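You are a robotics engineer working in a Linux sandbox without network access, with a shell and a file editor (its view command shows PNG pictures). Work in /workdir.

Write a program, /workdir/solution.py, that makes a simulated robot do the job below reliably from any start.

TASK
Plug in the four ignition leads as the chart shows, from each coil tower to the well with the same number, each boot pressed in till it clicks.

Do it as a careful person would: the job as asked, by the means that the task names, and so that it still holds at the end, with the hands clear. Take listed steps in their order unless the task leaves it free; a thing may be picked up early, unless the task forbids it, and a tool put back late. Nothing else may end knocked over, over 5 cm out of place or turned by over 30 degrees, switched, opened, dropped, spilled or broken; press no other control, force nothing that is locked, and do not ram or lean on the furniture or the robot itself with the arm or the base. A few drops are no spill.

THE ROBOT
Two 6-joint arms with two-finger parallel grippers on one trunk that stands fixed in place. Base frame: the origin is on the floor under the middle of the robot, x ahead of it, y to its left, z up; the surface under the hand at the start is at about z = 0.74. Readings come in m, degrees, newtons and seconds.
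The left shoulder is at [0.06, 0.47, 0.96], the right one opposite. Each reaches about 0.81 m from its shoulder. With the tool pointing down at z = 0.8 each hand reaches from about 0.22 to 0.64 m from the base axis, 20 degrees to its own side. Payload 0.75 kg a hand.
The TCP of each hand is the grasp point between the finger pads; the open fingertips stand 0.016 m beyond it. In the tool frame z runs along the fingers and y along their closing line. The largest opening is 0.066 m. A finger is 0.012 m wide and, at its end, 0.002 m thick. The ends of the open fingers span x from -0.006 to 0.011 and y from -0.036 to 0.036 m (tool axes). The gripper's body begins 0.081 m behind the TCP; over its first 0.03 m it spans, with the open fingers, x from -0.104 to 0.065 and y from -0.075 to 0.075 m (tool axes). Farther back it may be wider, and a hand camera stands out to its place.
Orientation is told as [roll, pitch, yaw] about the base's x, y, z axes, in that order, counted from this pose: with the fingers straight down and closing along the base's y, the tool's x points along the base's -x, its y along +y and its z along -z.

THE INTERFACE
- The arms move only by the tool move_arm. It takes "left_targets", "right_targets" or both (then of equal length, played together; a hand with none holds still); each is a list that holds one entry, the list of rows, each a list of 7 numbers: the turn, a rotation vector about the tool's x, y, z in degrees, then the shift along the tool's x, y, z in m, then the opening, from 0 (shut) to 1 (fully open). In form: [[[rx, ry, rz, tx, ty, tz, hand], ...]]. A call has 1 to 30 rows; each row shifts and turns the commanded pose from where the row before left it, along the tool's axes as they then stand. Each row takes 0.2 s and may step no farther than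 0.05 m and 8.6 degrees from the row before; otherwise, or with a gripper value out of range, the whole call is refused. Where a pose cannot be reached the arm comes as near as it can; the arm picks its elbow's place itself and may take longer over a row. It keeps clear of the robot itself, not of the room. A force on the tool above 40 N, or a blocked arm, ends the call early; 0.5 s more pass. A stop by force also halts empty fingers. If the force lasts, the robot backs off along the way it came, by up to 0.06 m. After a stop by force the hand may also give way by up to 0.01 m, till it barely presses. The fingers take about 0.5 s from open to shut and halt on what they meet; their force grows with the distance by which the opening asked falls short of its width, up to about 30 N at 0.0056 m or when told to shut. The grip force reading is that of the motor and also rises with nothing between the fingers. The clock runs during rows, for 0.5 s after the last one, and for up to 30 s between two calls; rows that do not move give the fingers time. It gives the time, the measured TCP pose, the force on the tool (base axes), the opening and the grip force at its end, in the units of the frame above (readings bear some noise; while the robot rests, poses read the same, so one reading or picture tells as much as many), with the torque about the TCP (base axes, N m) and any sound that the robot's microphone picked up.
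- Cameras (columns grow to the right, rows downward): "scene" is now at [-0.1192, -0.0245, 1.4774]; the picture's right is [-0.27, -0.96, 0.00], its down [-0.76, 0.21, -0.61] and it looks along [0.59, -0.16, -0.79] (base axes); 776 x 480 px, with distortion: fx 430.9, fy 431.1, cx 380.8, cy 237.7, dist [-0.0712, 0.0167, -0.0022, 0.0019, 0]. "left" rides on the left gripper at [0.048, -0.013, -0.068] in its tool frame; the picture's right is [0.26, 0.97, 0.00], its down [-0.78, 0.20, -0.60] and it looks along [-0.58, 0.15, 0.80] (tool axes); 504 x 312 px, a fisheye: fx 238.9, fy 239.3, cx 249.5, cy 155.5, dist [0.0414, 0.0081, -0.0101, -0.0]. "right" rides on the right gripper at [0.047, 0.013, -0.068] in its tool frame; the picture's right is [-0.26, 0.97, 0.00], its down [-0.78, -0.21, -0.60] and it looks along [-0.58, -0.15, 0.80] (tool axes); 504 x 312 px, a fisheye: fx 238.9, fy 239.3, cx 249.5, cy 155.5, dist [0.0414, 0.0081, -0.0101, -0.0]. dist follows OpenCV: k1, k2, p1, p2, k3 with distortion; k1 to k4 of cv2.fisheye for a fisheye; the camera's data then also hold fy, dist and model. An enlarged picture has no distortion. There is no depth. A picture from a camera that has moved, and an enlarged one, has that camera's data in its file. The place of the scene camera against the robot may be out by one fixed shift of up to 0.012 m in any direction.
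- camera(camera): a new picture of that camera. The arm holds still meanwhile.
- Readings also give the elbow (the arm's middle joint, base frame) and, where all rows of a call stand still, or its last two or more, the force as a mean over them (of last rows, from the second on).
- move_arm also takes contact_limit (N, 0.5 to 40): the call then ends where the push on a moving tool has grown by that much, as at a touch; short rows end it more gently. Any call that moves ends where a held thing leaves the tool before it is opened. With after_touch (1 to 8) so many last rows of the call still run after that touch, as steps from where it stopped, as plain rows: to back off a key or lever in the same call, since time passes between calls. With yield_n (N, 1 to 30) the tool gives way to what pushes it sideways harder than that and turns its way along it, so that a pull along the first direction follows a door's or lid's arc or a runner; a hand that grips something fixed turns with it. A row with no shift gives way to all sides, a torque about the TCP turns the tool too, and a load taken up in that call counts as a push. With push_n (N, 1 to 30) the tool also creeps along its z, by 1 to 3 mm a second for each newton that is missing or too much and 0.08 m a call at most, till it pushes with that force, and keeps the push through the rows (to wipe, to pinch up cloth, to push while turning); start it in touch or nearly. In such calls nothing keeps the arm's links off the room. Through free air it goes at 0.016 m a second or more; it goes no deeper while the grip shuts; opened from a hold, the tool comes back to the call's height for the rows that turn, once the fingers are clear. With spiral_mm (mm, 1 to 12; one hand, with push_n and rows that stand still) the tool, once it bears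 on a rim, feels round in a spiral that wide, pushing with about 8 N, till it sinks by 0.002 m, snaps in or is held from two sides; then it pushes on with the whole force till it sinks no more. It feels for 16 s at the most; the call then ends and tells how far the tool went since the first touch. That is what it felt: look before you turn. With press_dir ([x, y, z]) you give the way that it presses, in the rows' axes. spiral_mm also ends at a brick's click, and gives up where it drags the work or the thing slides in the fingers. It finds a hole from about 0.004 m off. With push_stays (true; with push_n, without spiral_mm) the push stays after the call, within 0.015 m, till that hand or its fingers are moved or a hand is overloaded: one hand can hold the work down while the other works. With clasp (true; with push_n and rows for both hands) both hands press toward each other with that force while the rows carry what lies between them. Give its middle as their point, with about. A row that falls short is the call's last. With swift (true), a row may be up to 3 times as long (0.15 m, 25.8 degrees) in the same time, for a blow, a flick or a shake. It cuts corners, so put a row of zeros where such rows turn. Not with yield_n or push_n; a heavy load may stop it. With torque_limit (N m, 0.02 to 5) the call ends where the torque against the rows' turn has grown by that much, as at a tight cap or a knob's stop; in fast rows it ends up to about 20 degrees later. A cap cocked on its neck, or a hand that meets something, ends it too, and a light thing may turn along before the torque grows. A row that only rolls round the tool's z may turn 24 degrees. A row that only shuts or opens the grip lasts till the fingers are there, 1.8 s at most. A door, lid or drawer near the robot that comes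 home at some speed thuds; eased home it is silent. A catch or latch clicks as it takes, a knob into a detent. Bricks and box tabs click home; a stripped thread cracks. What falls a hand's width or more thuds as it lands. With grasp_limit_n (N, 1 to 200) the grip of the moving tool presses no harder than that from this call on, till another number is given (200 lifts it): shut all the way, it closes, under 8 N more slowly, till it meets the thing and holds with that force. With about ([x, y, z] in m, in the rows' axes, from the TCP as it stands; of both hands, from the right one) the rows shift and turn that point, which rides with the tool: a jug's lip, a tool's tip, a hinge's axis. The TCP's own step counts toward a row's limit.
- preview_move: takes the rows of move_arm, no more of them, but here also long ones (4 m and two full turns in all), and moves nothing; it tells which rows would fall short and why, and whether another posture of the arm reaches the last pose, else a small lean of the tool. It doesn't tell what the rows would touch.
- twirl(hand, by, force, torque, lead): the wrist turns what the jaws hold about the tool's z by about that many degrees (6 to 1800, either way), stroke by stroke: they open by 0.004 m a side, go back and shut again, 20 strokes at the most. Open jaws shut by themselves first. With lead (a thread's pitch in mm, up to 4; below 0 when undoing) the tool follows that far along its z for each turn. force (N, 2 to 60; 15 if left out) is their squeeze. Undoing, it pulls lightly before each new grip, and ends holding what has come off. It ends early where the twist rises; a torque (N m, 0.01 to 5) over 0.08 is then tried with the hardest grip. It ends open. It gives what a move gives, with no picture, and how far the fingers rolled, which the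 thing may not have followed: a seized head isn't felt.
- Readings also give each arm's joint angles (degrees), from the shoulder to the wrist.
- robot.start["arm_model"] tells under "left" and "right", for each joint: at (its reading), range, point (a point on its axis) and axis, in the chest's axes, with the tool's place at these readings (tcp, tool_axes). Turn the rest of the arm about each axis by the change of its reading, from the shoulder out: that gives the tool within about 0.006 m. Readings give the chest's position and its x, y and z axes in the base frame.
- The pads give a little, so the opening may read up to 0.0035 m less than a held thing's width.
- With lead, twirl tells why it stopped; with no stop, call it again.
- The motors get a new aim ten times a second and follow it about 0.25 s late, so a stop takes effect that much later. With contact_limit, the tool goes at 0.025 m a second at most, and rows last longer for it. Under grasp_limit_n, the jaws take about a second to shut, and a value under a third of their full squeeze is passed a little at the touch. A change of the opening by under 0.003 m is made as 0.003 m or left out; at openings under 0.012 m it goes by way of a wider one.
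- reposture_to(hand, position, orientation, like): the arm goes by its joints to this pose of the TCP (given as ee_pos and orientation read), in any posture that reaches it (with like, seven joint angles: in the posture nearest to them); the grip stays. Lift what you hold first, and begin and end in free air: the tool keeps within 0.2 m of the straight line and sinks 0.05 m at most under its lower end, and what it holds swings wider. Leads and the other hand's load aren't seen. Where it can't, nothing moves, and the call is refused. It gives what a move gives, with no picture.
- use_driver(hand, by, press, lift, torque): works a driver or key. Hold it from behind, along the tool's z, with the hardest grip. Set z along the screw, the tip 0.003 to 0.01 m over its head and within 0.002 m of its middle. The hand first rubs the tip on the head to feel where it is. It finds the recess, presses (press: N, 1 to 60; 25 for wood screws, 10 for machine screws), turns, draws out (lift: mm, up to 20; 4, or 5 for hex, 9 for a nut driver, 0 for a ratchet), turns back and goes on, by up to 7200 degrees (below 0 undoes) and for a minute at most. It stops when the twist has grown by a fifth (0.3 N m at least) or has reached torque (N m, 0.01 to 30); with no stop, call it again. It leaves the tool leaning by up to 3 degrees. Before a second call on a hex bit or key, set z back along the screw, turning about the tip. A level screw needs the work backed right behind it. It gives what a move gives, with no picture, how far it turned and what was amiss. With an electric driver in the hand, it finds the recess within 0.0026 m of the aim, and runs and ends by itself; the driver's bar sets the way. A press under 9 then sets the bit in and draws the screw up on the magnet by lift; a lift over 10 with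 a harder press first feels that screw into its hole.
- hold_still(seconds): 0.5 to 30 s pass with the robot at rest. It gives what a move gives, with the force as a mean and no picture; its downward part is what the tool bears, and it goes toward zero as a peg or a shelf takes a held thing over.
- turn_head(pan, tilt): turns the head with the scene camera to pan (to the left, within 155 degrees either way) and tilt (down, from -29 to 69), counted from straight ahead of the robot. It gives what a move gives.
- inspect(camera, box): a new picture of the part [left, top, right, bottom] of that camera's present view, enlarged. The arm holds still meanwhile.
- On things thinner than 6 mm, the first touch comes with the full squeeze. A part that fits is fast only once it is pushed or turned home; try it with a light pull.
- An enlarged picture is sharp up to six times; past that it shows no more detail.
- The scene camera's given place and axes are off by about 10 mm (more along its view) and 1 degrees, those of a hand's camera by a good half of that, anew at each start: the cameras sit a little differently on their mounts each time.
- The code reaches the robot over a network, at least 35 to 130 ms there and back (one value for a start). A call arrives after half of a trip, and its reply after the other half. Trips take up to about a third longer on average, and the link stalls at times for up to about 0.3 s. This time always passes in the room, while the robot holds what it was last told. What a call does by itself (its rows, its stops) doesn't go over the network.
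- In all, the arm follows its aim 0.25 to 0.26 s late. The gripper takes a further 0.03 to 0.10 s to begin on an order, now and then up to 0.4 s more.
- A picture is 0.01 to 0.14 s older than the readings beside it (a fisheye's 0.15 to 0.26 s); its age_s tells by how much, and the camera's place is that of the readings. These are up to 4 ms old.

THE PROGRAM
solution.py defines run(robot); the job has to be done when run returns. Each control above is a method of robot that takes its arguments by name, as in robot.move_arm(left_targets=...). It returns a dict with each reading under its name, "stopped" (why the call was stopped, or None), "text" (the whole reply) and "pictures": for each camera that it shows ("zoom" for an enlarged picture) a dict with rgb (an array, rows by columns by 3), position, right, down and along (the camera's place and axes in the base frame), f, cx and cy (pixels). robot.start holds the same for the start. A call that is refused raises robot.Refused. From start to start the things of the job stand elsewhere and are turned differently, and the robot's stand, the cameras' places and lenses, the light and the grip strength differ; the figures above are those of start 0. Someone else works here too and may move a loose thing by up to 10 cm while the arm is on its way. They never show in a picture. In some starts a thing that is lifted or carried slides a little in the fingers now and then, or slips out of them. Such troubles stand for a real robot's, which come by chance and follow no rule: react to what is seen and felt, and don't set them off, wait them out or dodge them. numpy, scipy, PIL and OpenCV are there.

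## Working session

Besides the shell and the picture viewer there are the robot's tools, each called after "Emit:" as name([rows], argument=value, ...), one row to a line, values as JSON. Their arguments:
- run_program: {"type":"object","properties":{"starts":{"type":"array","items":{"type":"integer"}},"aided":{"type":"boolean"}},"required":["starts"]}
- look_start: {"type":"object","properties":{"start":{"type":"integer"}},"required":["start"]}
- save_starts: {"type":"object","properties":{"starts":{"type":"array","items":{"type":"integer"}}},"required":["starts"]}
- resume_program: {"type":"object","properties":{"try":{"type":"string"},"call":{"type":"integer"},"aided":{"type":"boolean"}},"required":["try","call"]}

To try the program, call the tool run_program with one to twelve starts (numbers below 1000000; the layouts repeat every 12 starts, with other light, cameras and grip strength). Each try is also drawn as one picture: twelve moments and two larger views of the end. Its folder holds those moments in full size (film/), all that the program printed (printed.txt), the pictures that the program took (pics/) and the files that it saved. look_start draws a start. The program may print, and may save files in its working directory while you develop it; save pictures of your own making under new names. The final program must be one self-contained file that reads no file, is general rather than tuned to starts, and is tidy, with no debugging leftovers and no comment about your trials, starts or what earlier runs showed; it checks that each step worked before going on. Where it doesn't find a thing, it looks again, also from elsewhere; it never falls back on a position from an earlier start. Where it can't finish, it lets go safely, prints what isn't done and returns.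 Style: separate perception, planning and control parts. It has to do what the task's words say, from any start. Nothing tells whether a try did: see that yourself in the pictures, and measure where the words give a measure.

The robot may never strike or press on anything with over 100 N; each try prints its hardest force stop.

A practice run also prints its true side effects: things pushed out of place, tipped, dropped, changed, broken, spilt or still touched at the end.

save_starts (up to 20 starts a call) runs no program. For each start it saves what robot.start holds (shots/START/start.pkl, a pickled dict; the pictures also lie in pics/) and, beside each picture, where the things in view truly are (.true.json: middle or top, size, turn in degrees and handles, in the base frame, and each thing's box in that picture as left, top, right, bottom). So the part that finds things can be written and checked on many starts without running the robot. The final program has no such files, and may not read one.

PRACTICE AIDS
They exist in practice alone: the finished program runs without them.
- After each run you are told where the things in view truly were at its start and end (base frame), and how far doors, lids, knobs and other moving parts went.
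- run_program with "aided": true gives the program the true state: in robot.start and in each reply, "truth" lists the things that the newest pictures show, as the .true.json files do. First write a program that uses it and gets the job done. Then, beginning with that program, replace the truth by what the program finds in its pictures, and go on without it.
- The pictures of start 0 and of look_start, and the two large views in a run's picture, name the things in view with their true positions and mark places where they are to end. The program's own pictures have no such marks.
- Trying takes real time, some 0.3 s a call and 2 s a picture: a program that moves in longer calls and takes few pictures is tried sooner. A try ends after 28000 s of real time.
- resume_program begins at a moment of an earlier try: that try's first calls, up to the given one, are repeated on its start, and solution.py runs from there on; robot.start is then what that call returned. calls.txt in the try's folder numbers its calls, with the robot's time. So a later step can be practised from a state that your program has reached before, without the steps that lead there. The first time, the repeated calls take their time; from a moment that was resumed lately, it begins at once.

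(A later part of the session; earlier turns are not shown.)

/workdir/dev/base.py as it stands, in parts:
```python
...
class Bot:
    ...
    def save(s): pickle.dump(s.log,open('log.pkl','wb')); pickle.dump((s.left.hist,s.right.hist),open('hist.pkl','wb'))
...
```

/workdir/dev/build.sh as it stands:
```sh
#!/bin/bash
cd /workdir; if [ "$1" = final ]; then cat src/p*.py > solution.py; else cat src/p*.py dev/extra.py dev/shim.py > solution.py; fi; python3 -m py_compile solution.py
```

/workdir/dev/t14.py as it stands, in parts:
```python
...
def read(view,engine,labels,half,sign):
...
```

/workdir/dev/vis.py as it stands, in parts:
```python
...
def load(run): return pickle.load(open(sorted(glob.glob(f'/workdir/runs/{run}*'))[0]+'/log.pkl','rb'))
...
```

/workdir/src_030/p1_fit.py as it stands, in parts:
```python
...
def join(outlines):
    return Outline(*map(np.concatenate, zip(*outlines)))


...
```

```bash
cd /workdir; cp dev/extra_base.py dev/extra.py; cp -r src src_032; bash dev/build.sh final; wc -l solution.py; python3 -m pyflakes solution.py 2>&1 | head; awk 'length>120{print FNR": "length}' solution.py; grep -nE "open\(|pickle|truth|say\(|TODO|debug|start [0-9]|trial|earlier" solution.py; python3 - <<'E'
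import ast,re
s=open('/workdir/solution.py').read(); t=ast.parse(s)
names=[n.name for n in ast.walk(t) if isinstance(n,(ast.FunctionDef,ast.ClassDef))]+[x.id for n in t.body if isinstance(n,ast.Assign) for tg in n.targets for x in ast.walk(tg) if isinstance(x,ast.Name)]
print('unused:',[n for n in names if len(re.findall(r'\b'+n+r'\b',s))<2])
E
grep -n -B1 -A2 '^# ====' solution.py | grep -v '====' | grep '# '; head -16 solution.py; md5sum solution.py
```

```text
1705 solution.py
python3.13: No module named pyflakes
unused: []
17-# Geometry
87-# Perception: cameras and the fitting of outlines to pictures
90-# How brightness, redness and yellowness change from inside an outline to outside it.
313-# Perception: the shapes of the engine, the fingers and the boots
316-# The engine's frame lies on the table under the middle of the wells, x away from the robot.
461-# Perception: finding things in pictures
674-# Planning
677-SLANT = {GREY: 35, BLACK: 30}               # degrees by which the fingers lean toward a held boot's tip
884-# Control: the robot and its arms
1100-# Control: looking
1208-# Control: taking a lead in both hands
1348-# Control: plugging
1512-# Control: the job
"""Plugs four ignition leads from the coil towers into the wells with the same number.

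The scene camera finds the engine, reads its numbers and finds the loose leads. For each lead one
hand picks a boot off the table and holds it up, and the other hand takes the boot that hangs
down. Each boot is then measured in the fingers and against the engine, set over its socket (the
black one over the well, the grey one over the tower) and pressed in until its click is heard.
"""
import contextlib
import itertools
from collections import namedtuple

import cv2
import numpy as np
from scipy.spatial.transform import Rotation

# ======================================================================================
7dc39edaf8696b3473d9e36bfc23c5ce  solution.py
```

Emit:
run_program(starts=[240,241,242,243,244,245,246,247,248,249,250,251])

```text
start 240: the program ran to its end; ended at 808 s after 529 calls; force stops 0; side effects: none; picture: runs/032_start240/film.png
truly, at the start (base frame, m): ignition lead middle [0.588, 0.286, 0.745]; long plug boot middle [0.568, 0.162, 0.75], turned -21.0 degrees; short coil boot middle [0.529, 0.184, 0.749], turned -11.0 degrees; ignition lead middle [0.419, 0.201, 0.745]; long plug boot middle [0.478, 0.09, 0.75], turned 16.0 degrees; short coil boot middle [0.433, 0.084, 0.749], turned 26.0 degrees; ignition lead middle [0.338, -0.379, 0.745]; long plug boot middle [0.403, -0.272, 0.75], turned -22.0 degrees; short coil boot middle [0.359, -0.264, 0.749], turned -20.0 degrees; ignition lead middle [0.56, -0.444, 0.745]; long plug boot middle [0.568, -0.319, 0.75], turned 5.0 degrees; short coil boot middle [0.526, -0.332, 0.749], turned 14.0 degrees
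truly, at the end (base frame, m): ignition lead middle [0.534, -0.135, 0.932]; long plug boot middle [0.563, -0.205, 0.817], turned 146.0 degrees; short coil boot middle [0.497, -0.076, 0.818], turned 116.0 degrees; ignition lead middle [0.508, -0.132, 0.928]; long plug boot middle [0.563, -0.135, 0.817], turned 137.0 degrees; short coil boot middle [0.453, -0.124, 0.818], turned 105.0 degrees; ignition lead middle [0.535, -0.113, 0.928]; long plug boot middle [0.563, -0.065, 0.817], turned 44.0 degrees; short coil boot middle [0.497, -0.124, 0.818], turned 63.0 degrees; ignition lead middle [0.508, -0.036, 0.932]; long plug boot middle [0.563, 0.005, 0.817], turned 35.0 degrees; short coil boot middle [0.453, -0.076, 0.818], turned 3.0 degrees
all four leads are plugged in

start 241: the program ran to its end; ended at 897 s after 640 calls; force stops 0; side effects: none; picture: runs/032_start241/film.png
truly, at the start (base frame, m): ignition lead middle [0.579, 0.314, 0.745]; long plug boot middle [0.581, 0.188, 0.75], turned -11.0 degrees; short coil boot middle [0.539, 0.204, 0.749], turned -1.0 degrees; ignition lead middle [0.454, 0.27, 0.745]; long plug boot middle [0.439, 0.145, 0.75], turned -18.0 degrees; short coil boot middle [0.4, 0.166, 0.749], turned -9.0 degrees; ignition lead middle [0.386, -0.367, 0.745]; long plug boot middle [0.434, -0.25, 0.75], turned -13.0 degrees; short coil boot middle [0.389, -0.25, 0.749], turned -4.0 degrees; ignition lead middle [0.524, -0.449, 0.745]; long plug boot middle [0.563, -0.329, 0.75], turned -9.0 degrees; short coil boot middle [0.518, -0.332, 0.749], turned 0.0 degrees
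truly, at the end (base frame, m): ignition lead middle [0.483, -0.091, 0.931]; long plug boot middle [0.513, -0.155, 0.818], turned 145.0 degrees; short coil boot middle [0.447, -0.026, 0.818], turned 104.0 degrees; ignition lead middle [0.461, -0.078, 0.928]; long plug boot middle [0.513, -0.085, 0.817], turned 150.0 degrees; short coil boot middle [0.403, -0.074, 0.818], turned 100.0 degrees; ignition lead middle [0.485, -0.047, 0.933]; long plug boot middle [0.513, -0.015, 0.817], turned 30.0 degrees; short coil boot middle [0.447, -0.074, 0.818], turned 59.0 degrees; ignition lead middle [0.458, 0.015, 0.933]; long plug boot middle [0.513, 0.055, 0.818], turned 30.0 degrees; short coil boot middle [0.403, -0.025, 0.818], turned 0.0 degrees
all four leads are plugged in

start 242: the program ran to its end; ended at 836 s after 584 calls; force stops 0; side effects: none; picture: runs/032_start242/film.png
truly, at the start (base frame, m): ignition lead middle [0.586, 0.287, 0.745]; long plug boot middle [0.628, 0.168, 0.75], turned 8.0 degrees; short coil boot middle [0.583, 0.169, 0.749], turned 17.0 degrees; ignition lead middle [0.449, 0.186, 0.745]; long plug boot middle [0.435, 0.061, 0.75], turned -18.0 degrees; short coil boot middle [0.395, 0.082, 0.749], turned -9.0 degrees; ignition lead middle [0.415, -0.38, 0.745]; long plug boot middle [0.446, -0.258, 0.75], turned -6.0 degrees; short coil boot middle [0.402, -0.263, 0.749], turned 4.0 degrees; ignition lead middle [0.603, -0.488, 0.745]; long plug boot middle [0.606, -0.362, 0.75], turned 7.0 degrees; short coil boot middle [0.564, -0.377, 0.749], turned 17.0 degrees
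truly, at the end (base frame, m): ignition lead middle [0.534, -0.141, 0.931]; long plug boot middle [0.563, -0.205, 0.817], turned 153.0 degrees; short coil boot middle [0.497, -0.076, 0.818], turned 112.0 degrees; ignition lead middle [0.511, -0.128, 0.928]; long plug boot middle [0.563, -0.135, 0.817], turned 146.0 degrees; short coil boot middle [0.453, -0.124, 0.818], turned 95.0 degrees; ignition lead middle [0.534, -0.096, 0.933]; long plug boot middle [0.563, -0.065, 0.817], turned 42.0 degrees; short coil boot middle [0.497, -0.124, 0.818], turned 63.0 degrees; ignition lead middle [0.51, -0.038, 0.932]; long plug boot middle [0.563, 0.005, 0.817], turned 32.0 degrees; short coil boot middle [0.453, -0.076, 0.818], turned 12.0 degrees
all four leads are plugged in

start 243: the program ran to its end; ended at 834 s after 551 calls; force stops 0; side effects: none; picture: runs/032_start243/film.png
truly, at the start (base frame, m): ignition lead middle [0.591, 0.379, 0.745]; long plug boot middle [0.571, 0.255, 0.75], turned -21.0 degrees; short coil boot middle [0.532, 0.277, 0.749], turned -11.0 degrees; ignition lead middle [0.421, 0.29, 0.745]; long plug boot middle [0.395, 0.167, 0.75], turned -24.0 degrees; short coil boot middle [0.357, 0.191, 0.749], turned -14.0 degrees; ignition lead middle [0.448, -0.3, 0.745]; long plug boot middle [0.433, -0.173, 0.75], turned 27.0 degrees; short coil boot middle [0.398, -0.201, 0.749], turned 54.0 degrees; ignition lead middle [0.509, -0.371, 0.745]; long plug boot middle [0.529, -0.246, 0.75], turned -1.0 degrees; short coil boot middle [0.485, -0.255, 0.749], turned 169.0 degrees; ignition chart middle [0.722, -0.098, 0.873], turned -103.0 degrees
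truly, at the end (base frame, m): ignition lead middle [0.484, -0.041, 0.931]; long plug boot middle [0.513, -0.105, 0.817], turned 143.0 degrees; short coil boot middle [0.447, 0.024, 0.818], turned 113.0 degrees; ignition lead middle [0.46, -0.03, 0.929]; long plug boot middle [0.513, -0.035, 0.817], turned 145.0 degrees; short coil boot middle [0.403, -0.024, 0.818], turned 108.0 degrees; ignition lead middle [0.496, -0.018, 0.926]; long plug boot middle [0.513, 0.035, 0.817], turned 33.0 degrees; short coil boot middle [0.447, -0.024, 0.818], turned 73.0 degrees; ignition lead middle [0.459, 0.063, 0.932]; long plug boot middle [0.513, 0.105, 0.817], turned 33.0 degrees; short coil boot middle [0.403, 0.024, 0.818], turned 11.0 degrees
all four leads are plugged in

start 244: the program ran to its end; ended at 761 s after 526 calls; force stops 0; side effects: none; picture: runs/032_start244/film.png
truly, at the start (base frame, m): ignition lead middle [0.529, 0.307, 0.745]; long plug boot middle [0.582, 0.193, 0.75], turned 13.0 degrees; short coil boot middle [0.537, 0.19, 0.749], turned 23.0 degrees; ignition lead middle [0.45, 0.212, 0.745]; long plug boot middle [0.418, 0.09, 0.75], turned -26.0 degrees; short coil boot middle [0.382, 0.116, 0.749], turned -17.0 degrees; ignition lead middle [0.379, -0.267, 0.745]; long plug boot middle [0.393, -0.142, 0.75], turned 3.0 degrees; short coil boot middle [0.35, -0.153, 0.749], turned 12.0 degrees; ignition lead middle [0.525, -0.444, 0.745]; long plug boot middle [0.594, -0.339, 0.75], turned -24.0 degrees; short coil boot middle [0.55, -0.33, 0.749], turned -15.0 degrees; ignition chart middle [0.752, 0.0, 0.873], turned -84.0 degrees
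truly, at the end (base frame, m): ignition lead middle [0.534, -0.091, 0.931]; long plug boot middle [0.563, -0.155, 0.817], turned 146.0 degrees; short coil boot middle [0.497, -0.026, 0.818], turned 106.0 degrees; ignition lead middle [0.51, -0.079, 0.929]; long plug boot middle [0.563, -0.085, 0.817], turned 146.0 degrees; short coil boot middle [0.453, -0.074, 0.818], turned 108.0 degrees; ignition lead middle [0.536, -0.047, 0.933]; long plug boot middle [0.563, -0.015, 0.817], turned 30.0 degrees; short coil boot middle [0.497, -0.074, 0.818], turned 56.0 degrees; ignition lead middle [0.509, 0.014, 0.932]; long plug boot middle [0.563, 0.055, 0.817], turned 35.0 degrees; short coil boot middle [0.454, -0.026, 0.818], turned 10.0 degrees
all four leads are plugged in

start 245: the program ran to its end; ended at 845 s after 549 calls; force stops 0; side effects: none; picture: runs/032_start245/film.png
truly, at the start (base frame, m): ignition lead middle [0.428, 0.252, 0.748]; long plug boot middle [0.516, 0.156, 0.75], turned 31.0 degrees; short coil boot middle [0.449, 0.135, 0.749], turned 5.0 degrees; ignition lead middle [0.405, 0.15, 0.751]; long plug boot middle [0.372, 0.035, 0.753], turned -39.0 degrees; short coil boot middle [0.342, 0.054, 0.749], turned -32.0 degrees; ignition lead middle [0.277, -0.354, 0.744]; long plug boot middle [0.364, -0.262, 0.75], turned -33.0 degrees; short coil boot middle [0.322, -0.245, 0.749], turned -34.0 degrees; ignition lead middle [0.662, -0.443, 0.745]; long plug boot middle [0.619, -0.325, 0.75], turned 29.0 degrees; short coil boot middle [0.585, -0.355, 0.749], turned 38.0 degrees; ignition chart middle [0.778, -0.023, 0.873], turned -82.0 degrees
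truly, at the end (base frame, m): ignition lead middle [0.486, -0.134, 0.932]; long plug boot middle [0.513, -0.205, 0.817], turned 150.0 degrees; short coil boot middle [0.447, -0.076, 0.818], turned 109.0 degrees; ignition lead middle [0.457, -0.131, 0.935]; long plug boot middle [0.513, -0.135, 0.817], turned -118.0 degrees; short coil boot middle [0.403, -0.124, 0.818], turned -142.0 degrees; ignition lead middle [0.488, -0.112, 0.928]; long plug boot middle [0.513, -0.065, 0.817], turned 29.0 degrees; short coil boot middle [0.447, -0.124, 0.818], turned 80.0 degrees; ignition lead middle [0.46, -0.036, 0.932]; long plug boot middle [0.513, 0.005, 0.817], turned 33.0 degrees; short coil boot middle [0.404, -0.076, 0.818], turned 19.0 degrees
all four leads are plugged in

start 246: the program ran to its end; ended at 806 s after 534 calls; force stops 0; side effects: none; picture: runs/032_start246/film.png
truly, at the start (base frame, m): ignition lead middle [0.549, 0.305, 0.745]; long plug boot middle [0.587, 0.186, 0.75], turned 6.0 degrees; short coil boot middle [0.543, 0.188, 0.749], turned 16.0 degrees; ignition lead middle [0.417, 0.215, 0.745]; long plug boot middle [0.427, 0.089, 0.75], turned -7.0 degrees; short coil boot middle [0.384, 0.102, 0.749], turned 3.0 degrees; ignition lead middle [0.317, -0.329, 0.745]; long plug boot middle [0.36, -0.211, 0.75], turned -11.0 degrees; short coil boot middle [0.315, -0.212, 0.749], turned -2.0 degrees; ignition lead middle [0.549, -0.439, 0.745]; long plug boot middle [0.502, -0.322, 0.75], turned 31.0 degrees; short coil boot middle [0.469, -0.352, 0.749], turned 40.0 degrees
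truly, at the end (base frame, m): ignition lead middle [0.484, -0.092, 0.93]; long plug boot middle [0.513, -0.155, 0.817], turned 131.0 degrees; short coil boot middle [0.447, -0.026, 0.818], turned 91.0 degrees; ignition lead middle [0.461, -0.078, 0.928]; long plug boot middle [0.513, -0.085, 0.817], turned 147.0 degrees; short coil boot middle [0.403, -0.074, 0.818], turned 95.0 degrees; ignition lead middle [0.485, -0.047, 0.933]; long plug boot middle [0.513, -0.015, 0.817], turned 34.0 degrees; short coil boot middle [0.447, -0.074, 0.818], turned 65.0 degrees; ignition lead middle [0.459, 0.014, 0.932]; long plug boot middle [0.513, 0.055, 0.817], turned 33.0 degrees; short coil boot middle [0.403, -0.026, 0.818], turned 4.0 degrees
all four leads are plugged in

start 247: the program ran to its end; ended at 782 s after 497 calls; force stops 0; side effects: none; picture: runs/032_start247/film.png
truly, at the start (base frame, m): ignition lead middle [0.537, 0.345, 0.745]; long plug boot middle [0.516, 0.221, 0.75], turned -22.0 degrees; short coil boot middle [0.477, 0.244, 0.749], turned -12.0 degrees; ignition lead middle [0.358, 0.242, 0.745]; long plug boot middle [0.394, 0.121, 0.75], turned 5.0 degrees; short coil boot middle [0.349, 0.124, 0.749], turned 14.0 degrees; ignition lead middle [0.44, -0.313, 0.745]; long plug boot middle [0.421, -0.189, 0.75], turned 17.0 degrees; short coil boot middle [0.382, -0.211, 0.749], turned 27.0 degrees; ignition lead middle [0.583, -0.318, 0.745]; long plug boot middle [0.652, -0.212, 0.75], turned -24.0 degrees; short coil boot middle [0.608, -0.203, 0.749], turned -15.0 degrees; ignition chart middle [0.704, 0.108, 0.873], turned -87.0 degrees
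truly, at the end (base frame, m): ignition lead middle [0.484, -0.041, 0.931]; long plug boot middle [0.513, -0.105, 0.817], turned 141.0 degrees; short coil boot middle [0.447, 0.024, 0.818], turned 115.0 degrees; ignition lead middle [0.459, -0.03, 0.928]; long plug boot middle [0.513, -0.035, 0.817], turned 138.0 degrees; short coil boot middle [0.403, -0.024, 0.818], turned 108.0 degrees; ignition lead middle [0.484, 0.003, 0.933]; long plug boot middle [0.513, 0.035, 0.817], turned 38.0 degrees; short coil boot middle [0.447, -0.024, 0.818], turned 58.0 degrees; ignition lead middle [0.458, 0.064, 0.932]; long plug boot middle [0.513, 0.105, 0.817], turned 31.0 degrees; short coil boot middle [0.403, 0.024, 0.818], turned 3.0 degrees
all four leads are plugged in

start 248: the program ran to its end; ended at 780 s after 520 calls; force stops 0; side effects: none; picture: runs/032_start248/film.png
truly, at the start (base frame, m): ignition lead middle [0.533, 0.424, 0.745]; long plug boot middle [0.599, 0.317, 0.75], turned 20.0 degrees; short coil boot middle [0.555, 0.309, 0.749], turned 29.0 degrees; ignition lead middle [0.391, 0.333, 0.745]; long plug boot middle [0.438, 0.216, 0.75], turned 10.0 degrees; short coil boot middle [0.393, 0.215, 0.749], turned 20.0 degrees; ignition lead middle [0.413, -0.215, 0.745]; long plug boot middle [0.434, -0.091, 0.75], turned -1.0 degrees; short coil boot middle [0.39, -0.1, 0.749], turned 9.0 degrees; ignition lead middle [0.533, -0.354, 0.745]; long plug boot middle [0.559, -0.231, 0.75], turned -3.0 degrees; short coil boot middle [0.515, -0.238, 0.749], turned 6.0 degrees
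truly, at the end (base frame, m): ignition lead middle [0.536, 0.009, 0.931]; long plug boot middle [0.563, -0.055, 0.817], turned 146.0 degrees; short coil boot middle [0.497, 0.073, 0.818], turned 118.0 degrees; ignition lead middle [0.51, 0.021, 0.928]; long plug boot middle [0.563, 0.015, 0.817], turned 142.0 degrees; short coil boot middle [0.453, 0.026, 0.818], turned 105.0 degrees; ignition lead middle [0.535, 0.054, 0.933]; long plug boot middle [0.563, 0.085, 0.817], turned 33.0 degrees; short coil boot middle [0.498, 0.026, 0.818], turned 81.0 degrees; ignition lead middle [0.508, 0.113, 0.932]; long plug boot middle [0.563, 0.155, 0.817], turned 32.0 degrees; short coil boot middle [0.453, 0.074, 0.818], turned 6.0 degrees
all four leads are plugged in

start 249: the program ran to its end; ended at 843 s after 587 calls; force stops 0; side effects: none; picture: runs/032_start249/film.png
truly, at the start (base frame, m): ignition lead middle [0.511, 0.388, 0.745]; long plug boot middle [0.549, 0.268, 0.75], turned 6.0 degrees; short coil boot middle [0.505, 0.27, 0.749], turned 16.0 degrees; ignition lead middle [0.406, 0.285, 0.745]; long plug boot middle [0.387, 0.161, 0.75], turned -21.0 degrees; short coil boot middle [0.348, 0.183, 0.749], turned -11.0 degrees; ignition lead middle [0.351, -0.298, 0.745]; long plug boot middle [0.406, -0.185, 0.75], turned -17.0 degrees; short coil boot middle [0.362, -0.181, 0.749], turned -8.0 degrees; ignition lead middle [0.528, -0.385, 0.745]; long plug boot middle [0.509, -0.26, 0.75], turned 17.0 degrees; short coil boot middle [0.47, -0.283, 0.749], turned 27.0 degrees
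truly, at the end (base frame, m): ignition lead middle [0.485, -0.034, 0.931]; long plug boot middle [0.513, -0.105, 0.817], turned 139.0 degrees; short coil boot middle [0.447, 0.024, 0.818], turned 102.0 degrees; ignition lead middle [0.46, -0.029, 0.927]; long plug boot middle [0.513, -0.035, 0.817], turned 137.0 degrees; short coil boot middle [0.403, -0.024, 0.818], turned 90.0 degrees; ignition lead middle [0.49, -0.015, 0.928]; long plug boot middle [0.513, 0.035, 0.817], turned 35.0 degrees; short coil boot middle [0.447, -0.024, 0.818], turned 63.0 degrees; ignition lead middle [0.458, 0.065, 0.932]; long plug boot middle [0.513, 0.105, 0.817], turned 34.0 degrees; short coil boot middle [0.403, 0.025, 0.818], turned 1.0 degrees
all four leads are plugged in

start 250: the program ran to its end; ended at 820 s after 550 calls; force stops 0; side effects: none; picture: runs/032_start250/film.png
truly, at the start (base frame, m): ignition lead middle [0.617, 0.411, 0.745]; long plug boot middle [0.618, 0.286, 0.75], turned -11.0 degrees; short coil boot middle [0.576, 0.301, 0.749], turned -2.0 degrees; ignition lead middle [0.436, 0.317, 0.745]; long plug boot middle [0.458, 0.193, 0.75], turned -2.0 degrees; short coil boot middle [0.414, 0.202, 0.749], turned 8.0 degrees; ignition lead middle [0.432, -0.229, 0.745]; long plug boot middle [0.474, -0.11, 0.75], turned -10.0 degrees; short coil boot middle [0.429, -0.111, 0.749], turned -1.0 degrees; ignition lead middle [0.509, -0.341, 0.745]; long plug boot middle [0.561, -0.226, 0.75], turned -16.0 degrees; short coil boot middle [0.516, -0.224, 0.749], turned -6.0 degrees
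truly, at the end (base frame, m): ignition lead middle [0.536, 0.016, 0.931]; long plug boot middle [0.563, -0.055, 0.817], turned 145.0 degrees; short coil boot middle [0.497, 0.074, 0.818], turned 115.0 degrees; ignition lead middle [0.51, 0.021, 0.928]; long plug boot middle [0.563, 0.015, 0.817], turned 143.0 degrees; short coil boot middle [0.453, 0.026, 0.818], turned 103.0 degrees; ignition lead middle [0.54, 0.035, 0.928]; long plug boot middle [0.563, 0.085, 0.817], turned 28.0 degrees; short coil boot middle [0.497, 0.026, 0.818], turned 68.0 degrees; ignition lead middle [0.508, 0.114, 0.931]; long plug boot middle [0.563, 0.155, 0.817], turned 38.0 degrees; short coil boot middle [0.453, 0.074, 0.818], turned 20.0 degrees
all four leads are plugged in

start 251: the program ran to its end; ended at 1054 s after 770 calls; force stops 0; side effects: none; picture: runs/032_start251/film.png
truly, at the start (base frame, m): ignition lead middle [0.582, 0.423, 0.745]; long plug boot middle [0.594, 0.298, 0.75], turned -6.0 degrees; short coil boot middle [0.551, 0.31, 0.749], turned 3.0 degrees; ignition lead middle [0.419, 0.321, 0.745]; long plug boot middle [0.457, 0.201, 0.75], turned 6.0 degrees; short coil boot middle [0.413, 0.204, 0.749], turned 16.0 degrees; ignition lead middle [0.402, -0.22, 0.745]; long plug boot middle [0.422, -0.096, 0.75], turned 0.0 degrees; short coil boot middle [0.378, -0.105, 0.749], turned 9.0 degrees; ignition lead middle [0.527, -0.312, 0.745]; long plug boot middle [0.561, -0.191, 0.75], turned -7.0 degrees; short coil boot middle [0.516, -0.195, 0.749], turned 2.0 degrees; ignition chart middle [0.778, 0.079, 0.873], turned -89.0 degrees
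truly, at the end (base frame, m): ignition lead middle [0.534, 0.009, 0.931]; long plug boot middle [0.563, -0.055, 0.817], turned 138.0 degrees; short coil boot middle [0.497, 0.074, 0.818], turned 121.0 degrees; ignition lead middle [0.51, 0.02, 0.929]; long plug boot middle [0.563, 0.015, 0.817], turned 137.0 degrees; short coil boot middle [0.453, 0.026, 0.818], turned 114.0 degrees; ignition lead middle [0.534, 0.053, 0.933]; long plug boot middle [0.563, 0.085, 0.817], turned 31.0 degrees; short coil boot middle [0.497, 0.026, 0.818], turned 69.0 degrees; ignition lead middle [0.509, 0.113, 0.932]; long plug boot middle [0.563, 0.155, 0.817], turned 31.0 degrees; short coil boot middle [0.453, 0.074, 0.818], turned 7.0 degrees
all four leads are plugged in
```

```bash
cd /workdir; md5sum solution.py runs/032_start240/solution.py; ls runs/032_start240/film; for s in $(seq 240 251); do echo $s $(cat runs/032_start$s/printed.txt) inspects $(grep -c inspect runs/032_start$s/calls.txt); done; python3 - <<'E'
from PIL import Image,ImageDraw
import glob
print(Image.open('runs/032_start240/film.png').size,[ (f,Image.open(f).size) for f in sorted(glob.glob('runs/032_start240/film/*.png'))[-3:]])
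E
```

```text
7dc39edaf8696b3473d9e36bfc23c5ce  solution.py
7dc39edaf8696b3473d9e36bfc23c5ce  runs/032_start240/solution.py
00_0s.png
01_35s.png
02_65s.png
03_101s.png
04_143s.png
05_210s.png
06_259s.png
07_357s.png
08_490s.png
09_638s.png
10_708s.png
11_808s.png
240 all four leads are plugged in inspects 9
241 all four leads are plugged in inspects 9
242 all four leads are plugged in inspects 10
243 all four leads are plugged in inspects 9
244 all four leads are plugged in inspects 9
245 all four leads are plugged in inspects 11
246 all four leads are plugged in inspects 9
247 all four leads are plugged in inspects 9
248 all four leads are plugged in inspects 9
249 all four leads are plugged in inspects 9
250 all four leads are plugged in inspects 9
251 all four leads are plugged in inspects 12
(1280, 1000) [('runs/032_start240/film/09_638s.png', (640, 400)), ('runs/032_start240/film/10_708s.png', (640, 400)), ('runs/032_start240/film/11_808s.png', (640, 400))]
```

View /workdir/runs/032_start251/film.png

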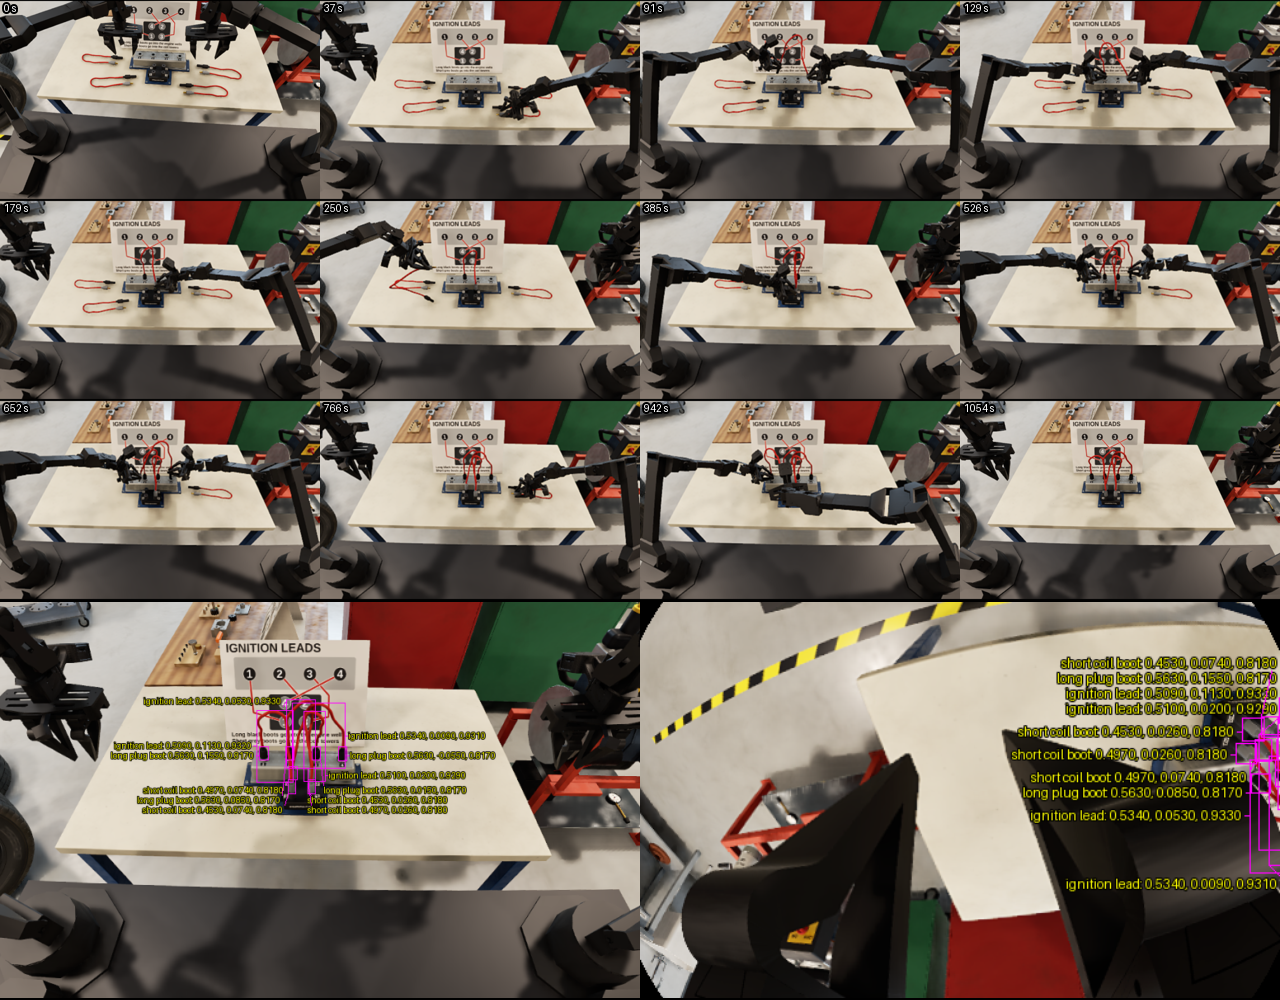

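```bash
cd /workdir; ls runs/032_start240/pics | head -8; python3 - <<'E'
from PIL import Image,ImageDraw
import glob
W,H=440,280
M=Image.new('RGB',(4*W,3*H))
for i,s in enumerate(range(240,252)):
    f=sorted(glob.glob(f'runs/032_start{s}/pics/*zoom*.png'))[0]
    im=Image.open(f).convert('RGB'); im.thumbnail((W,H)); ImageDraw.Draw(im).text((4,4),str(s),fill=(255,0,0)); M.paste(im,(i%4*W,i//4*H))
M.save('tmp/labels.png')
E
```

```text
000_left.json
000_left.png
000_right.json
000_right.png
000_scene.json
000_scene.png
003_scene.json
003_scene.png
```

View /workdir/tmp/labels.png

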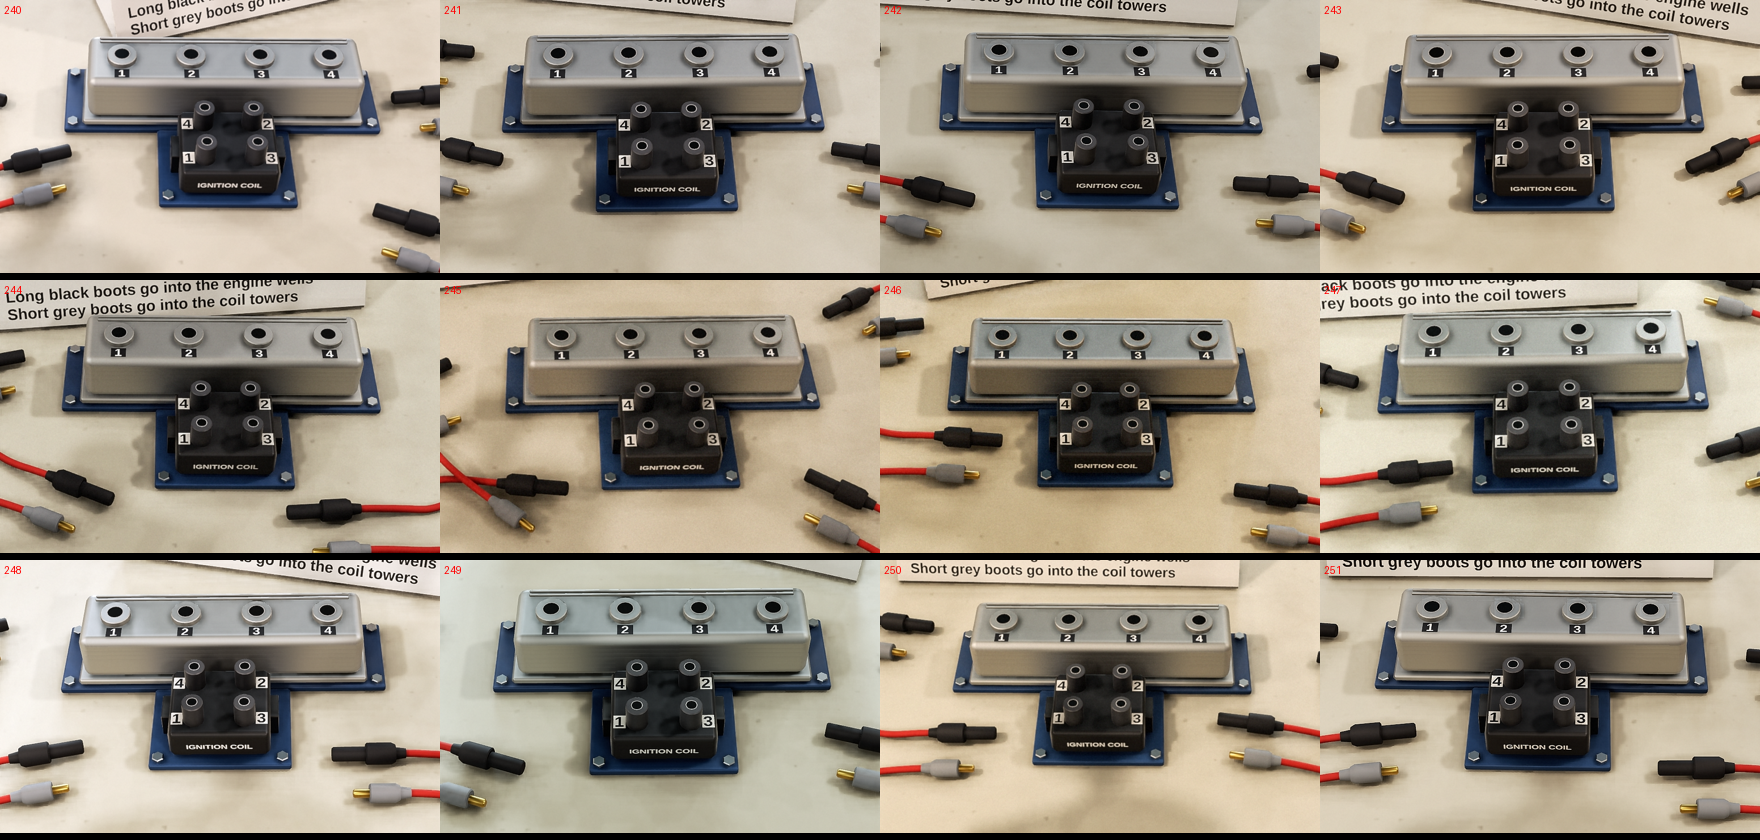

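```bash
cd /workdir; python3 - <<'E'
import glob,json,numpy as np
for s in range(240,252):
    rows=[]
    for f in sorted(glob.glob(f'runs/032_start{s}/pics/*.json')):
        n=f.split('/')[-1]; d=json.load(open(f))
        if n.startswith('000'): continue
        if 'zoom' in n: rows.append('Z' if d['f']>2500 else 'z')
        elif 'scene' not in n:
            p=d['position']; rows.append((n.split('_')[1][0]).upper() if p[2]<0.875 and abs(p[1])<0.25 and p[0]>0.35 else '.')
    r=''.join(rows); print(s,'black aims',r.count('Z'),r)
E
```

```text
240 black aims 0 z..z............LLz.RRz.LL........Rz.LLz.LL.........z.LLz...........LLz..RR
241 black aims 0 z..z...........Lz.RRz.LL........Rz.LLz.LL........Rz.LLz...........Lz...
242 black aims 0 z..z...........Lz.RRz.LL........Rz.LLz.LL..RRR....z.LLz...........LzL.z.RRR
243 black aims 0 z..z.RR.........Lz.RRz.LL.........z.LLz...........Rz.LLz...........Lz....
244 black aims 0 z..z.RR.......LLz.RRz.LL........Rz.LLz.LL........Rz.LLz..........LLz.RR
245 black aims 0 z..z............z.RRz.LL................Rz.LLz.LL.........z.LLLzzz...........Lz...
246 black aims 0 z..z...........Lz.RRz.LL.........Rz.LLz.LL........Rz.LLz...........Lz....
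247 black aims 0 z..z.RR........Lz.RRz.LL........Rz.LLz.LL........Rz.LLz.RR........Lz...
248 black aims 4 z..z.RR........LZ.RRz.LL.......RRZ.LLz..........RRZ.LLz..R........LZ..R
249 black aims 4 z..z.RR..........LZ.RRz.LL........RZ.LLz...........RZ.LLz.............LZ....
250 black aims 0 z..z.RR.......LLz.RRz.LL........Rz.LLz...........Rz.LLz.RR.......LLz..R
251 black aims 7 z..z.RR........LZ.RRz.LL........RZ.LLz...........RZRZ.Z.LLz.RR.......LLZLZ..RRR
```

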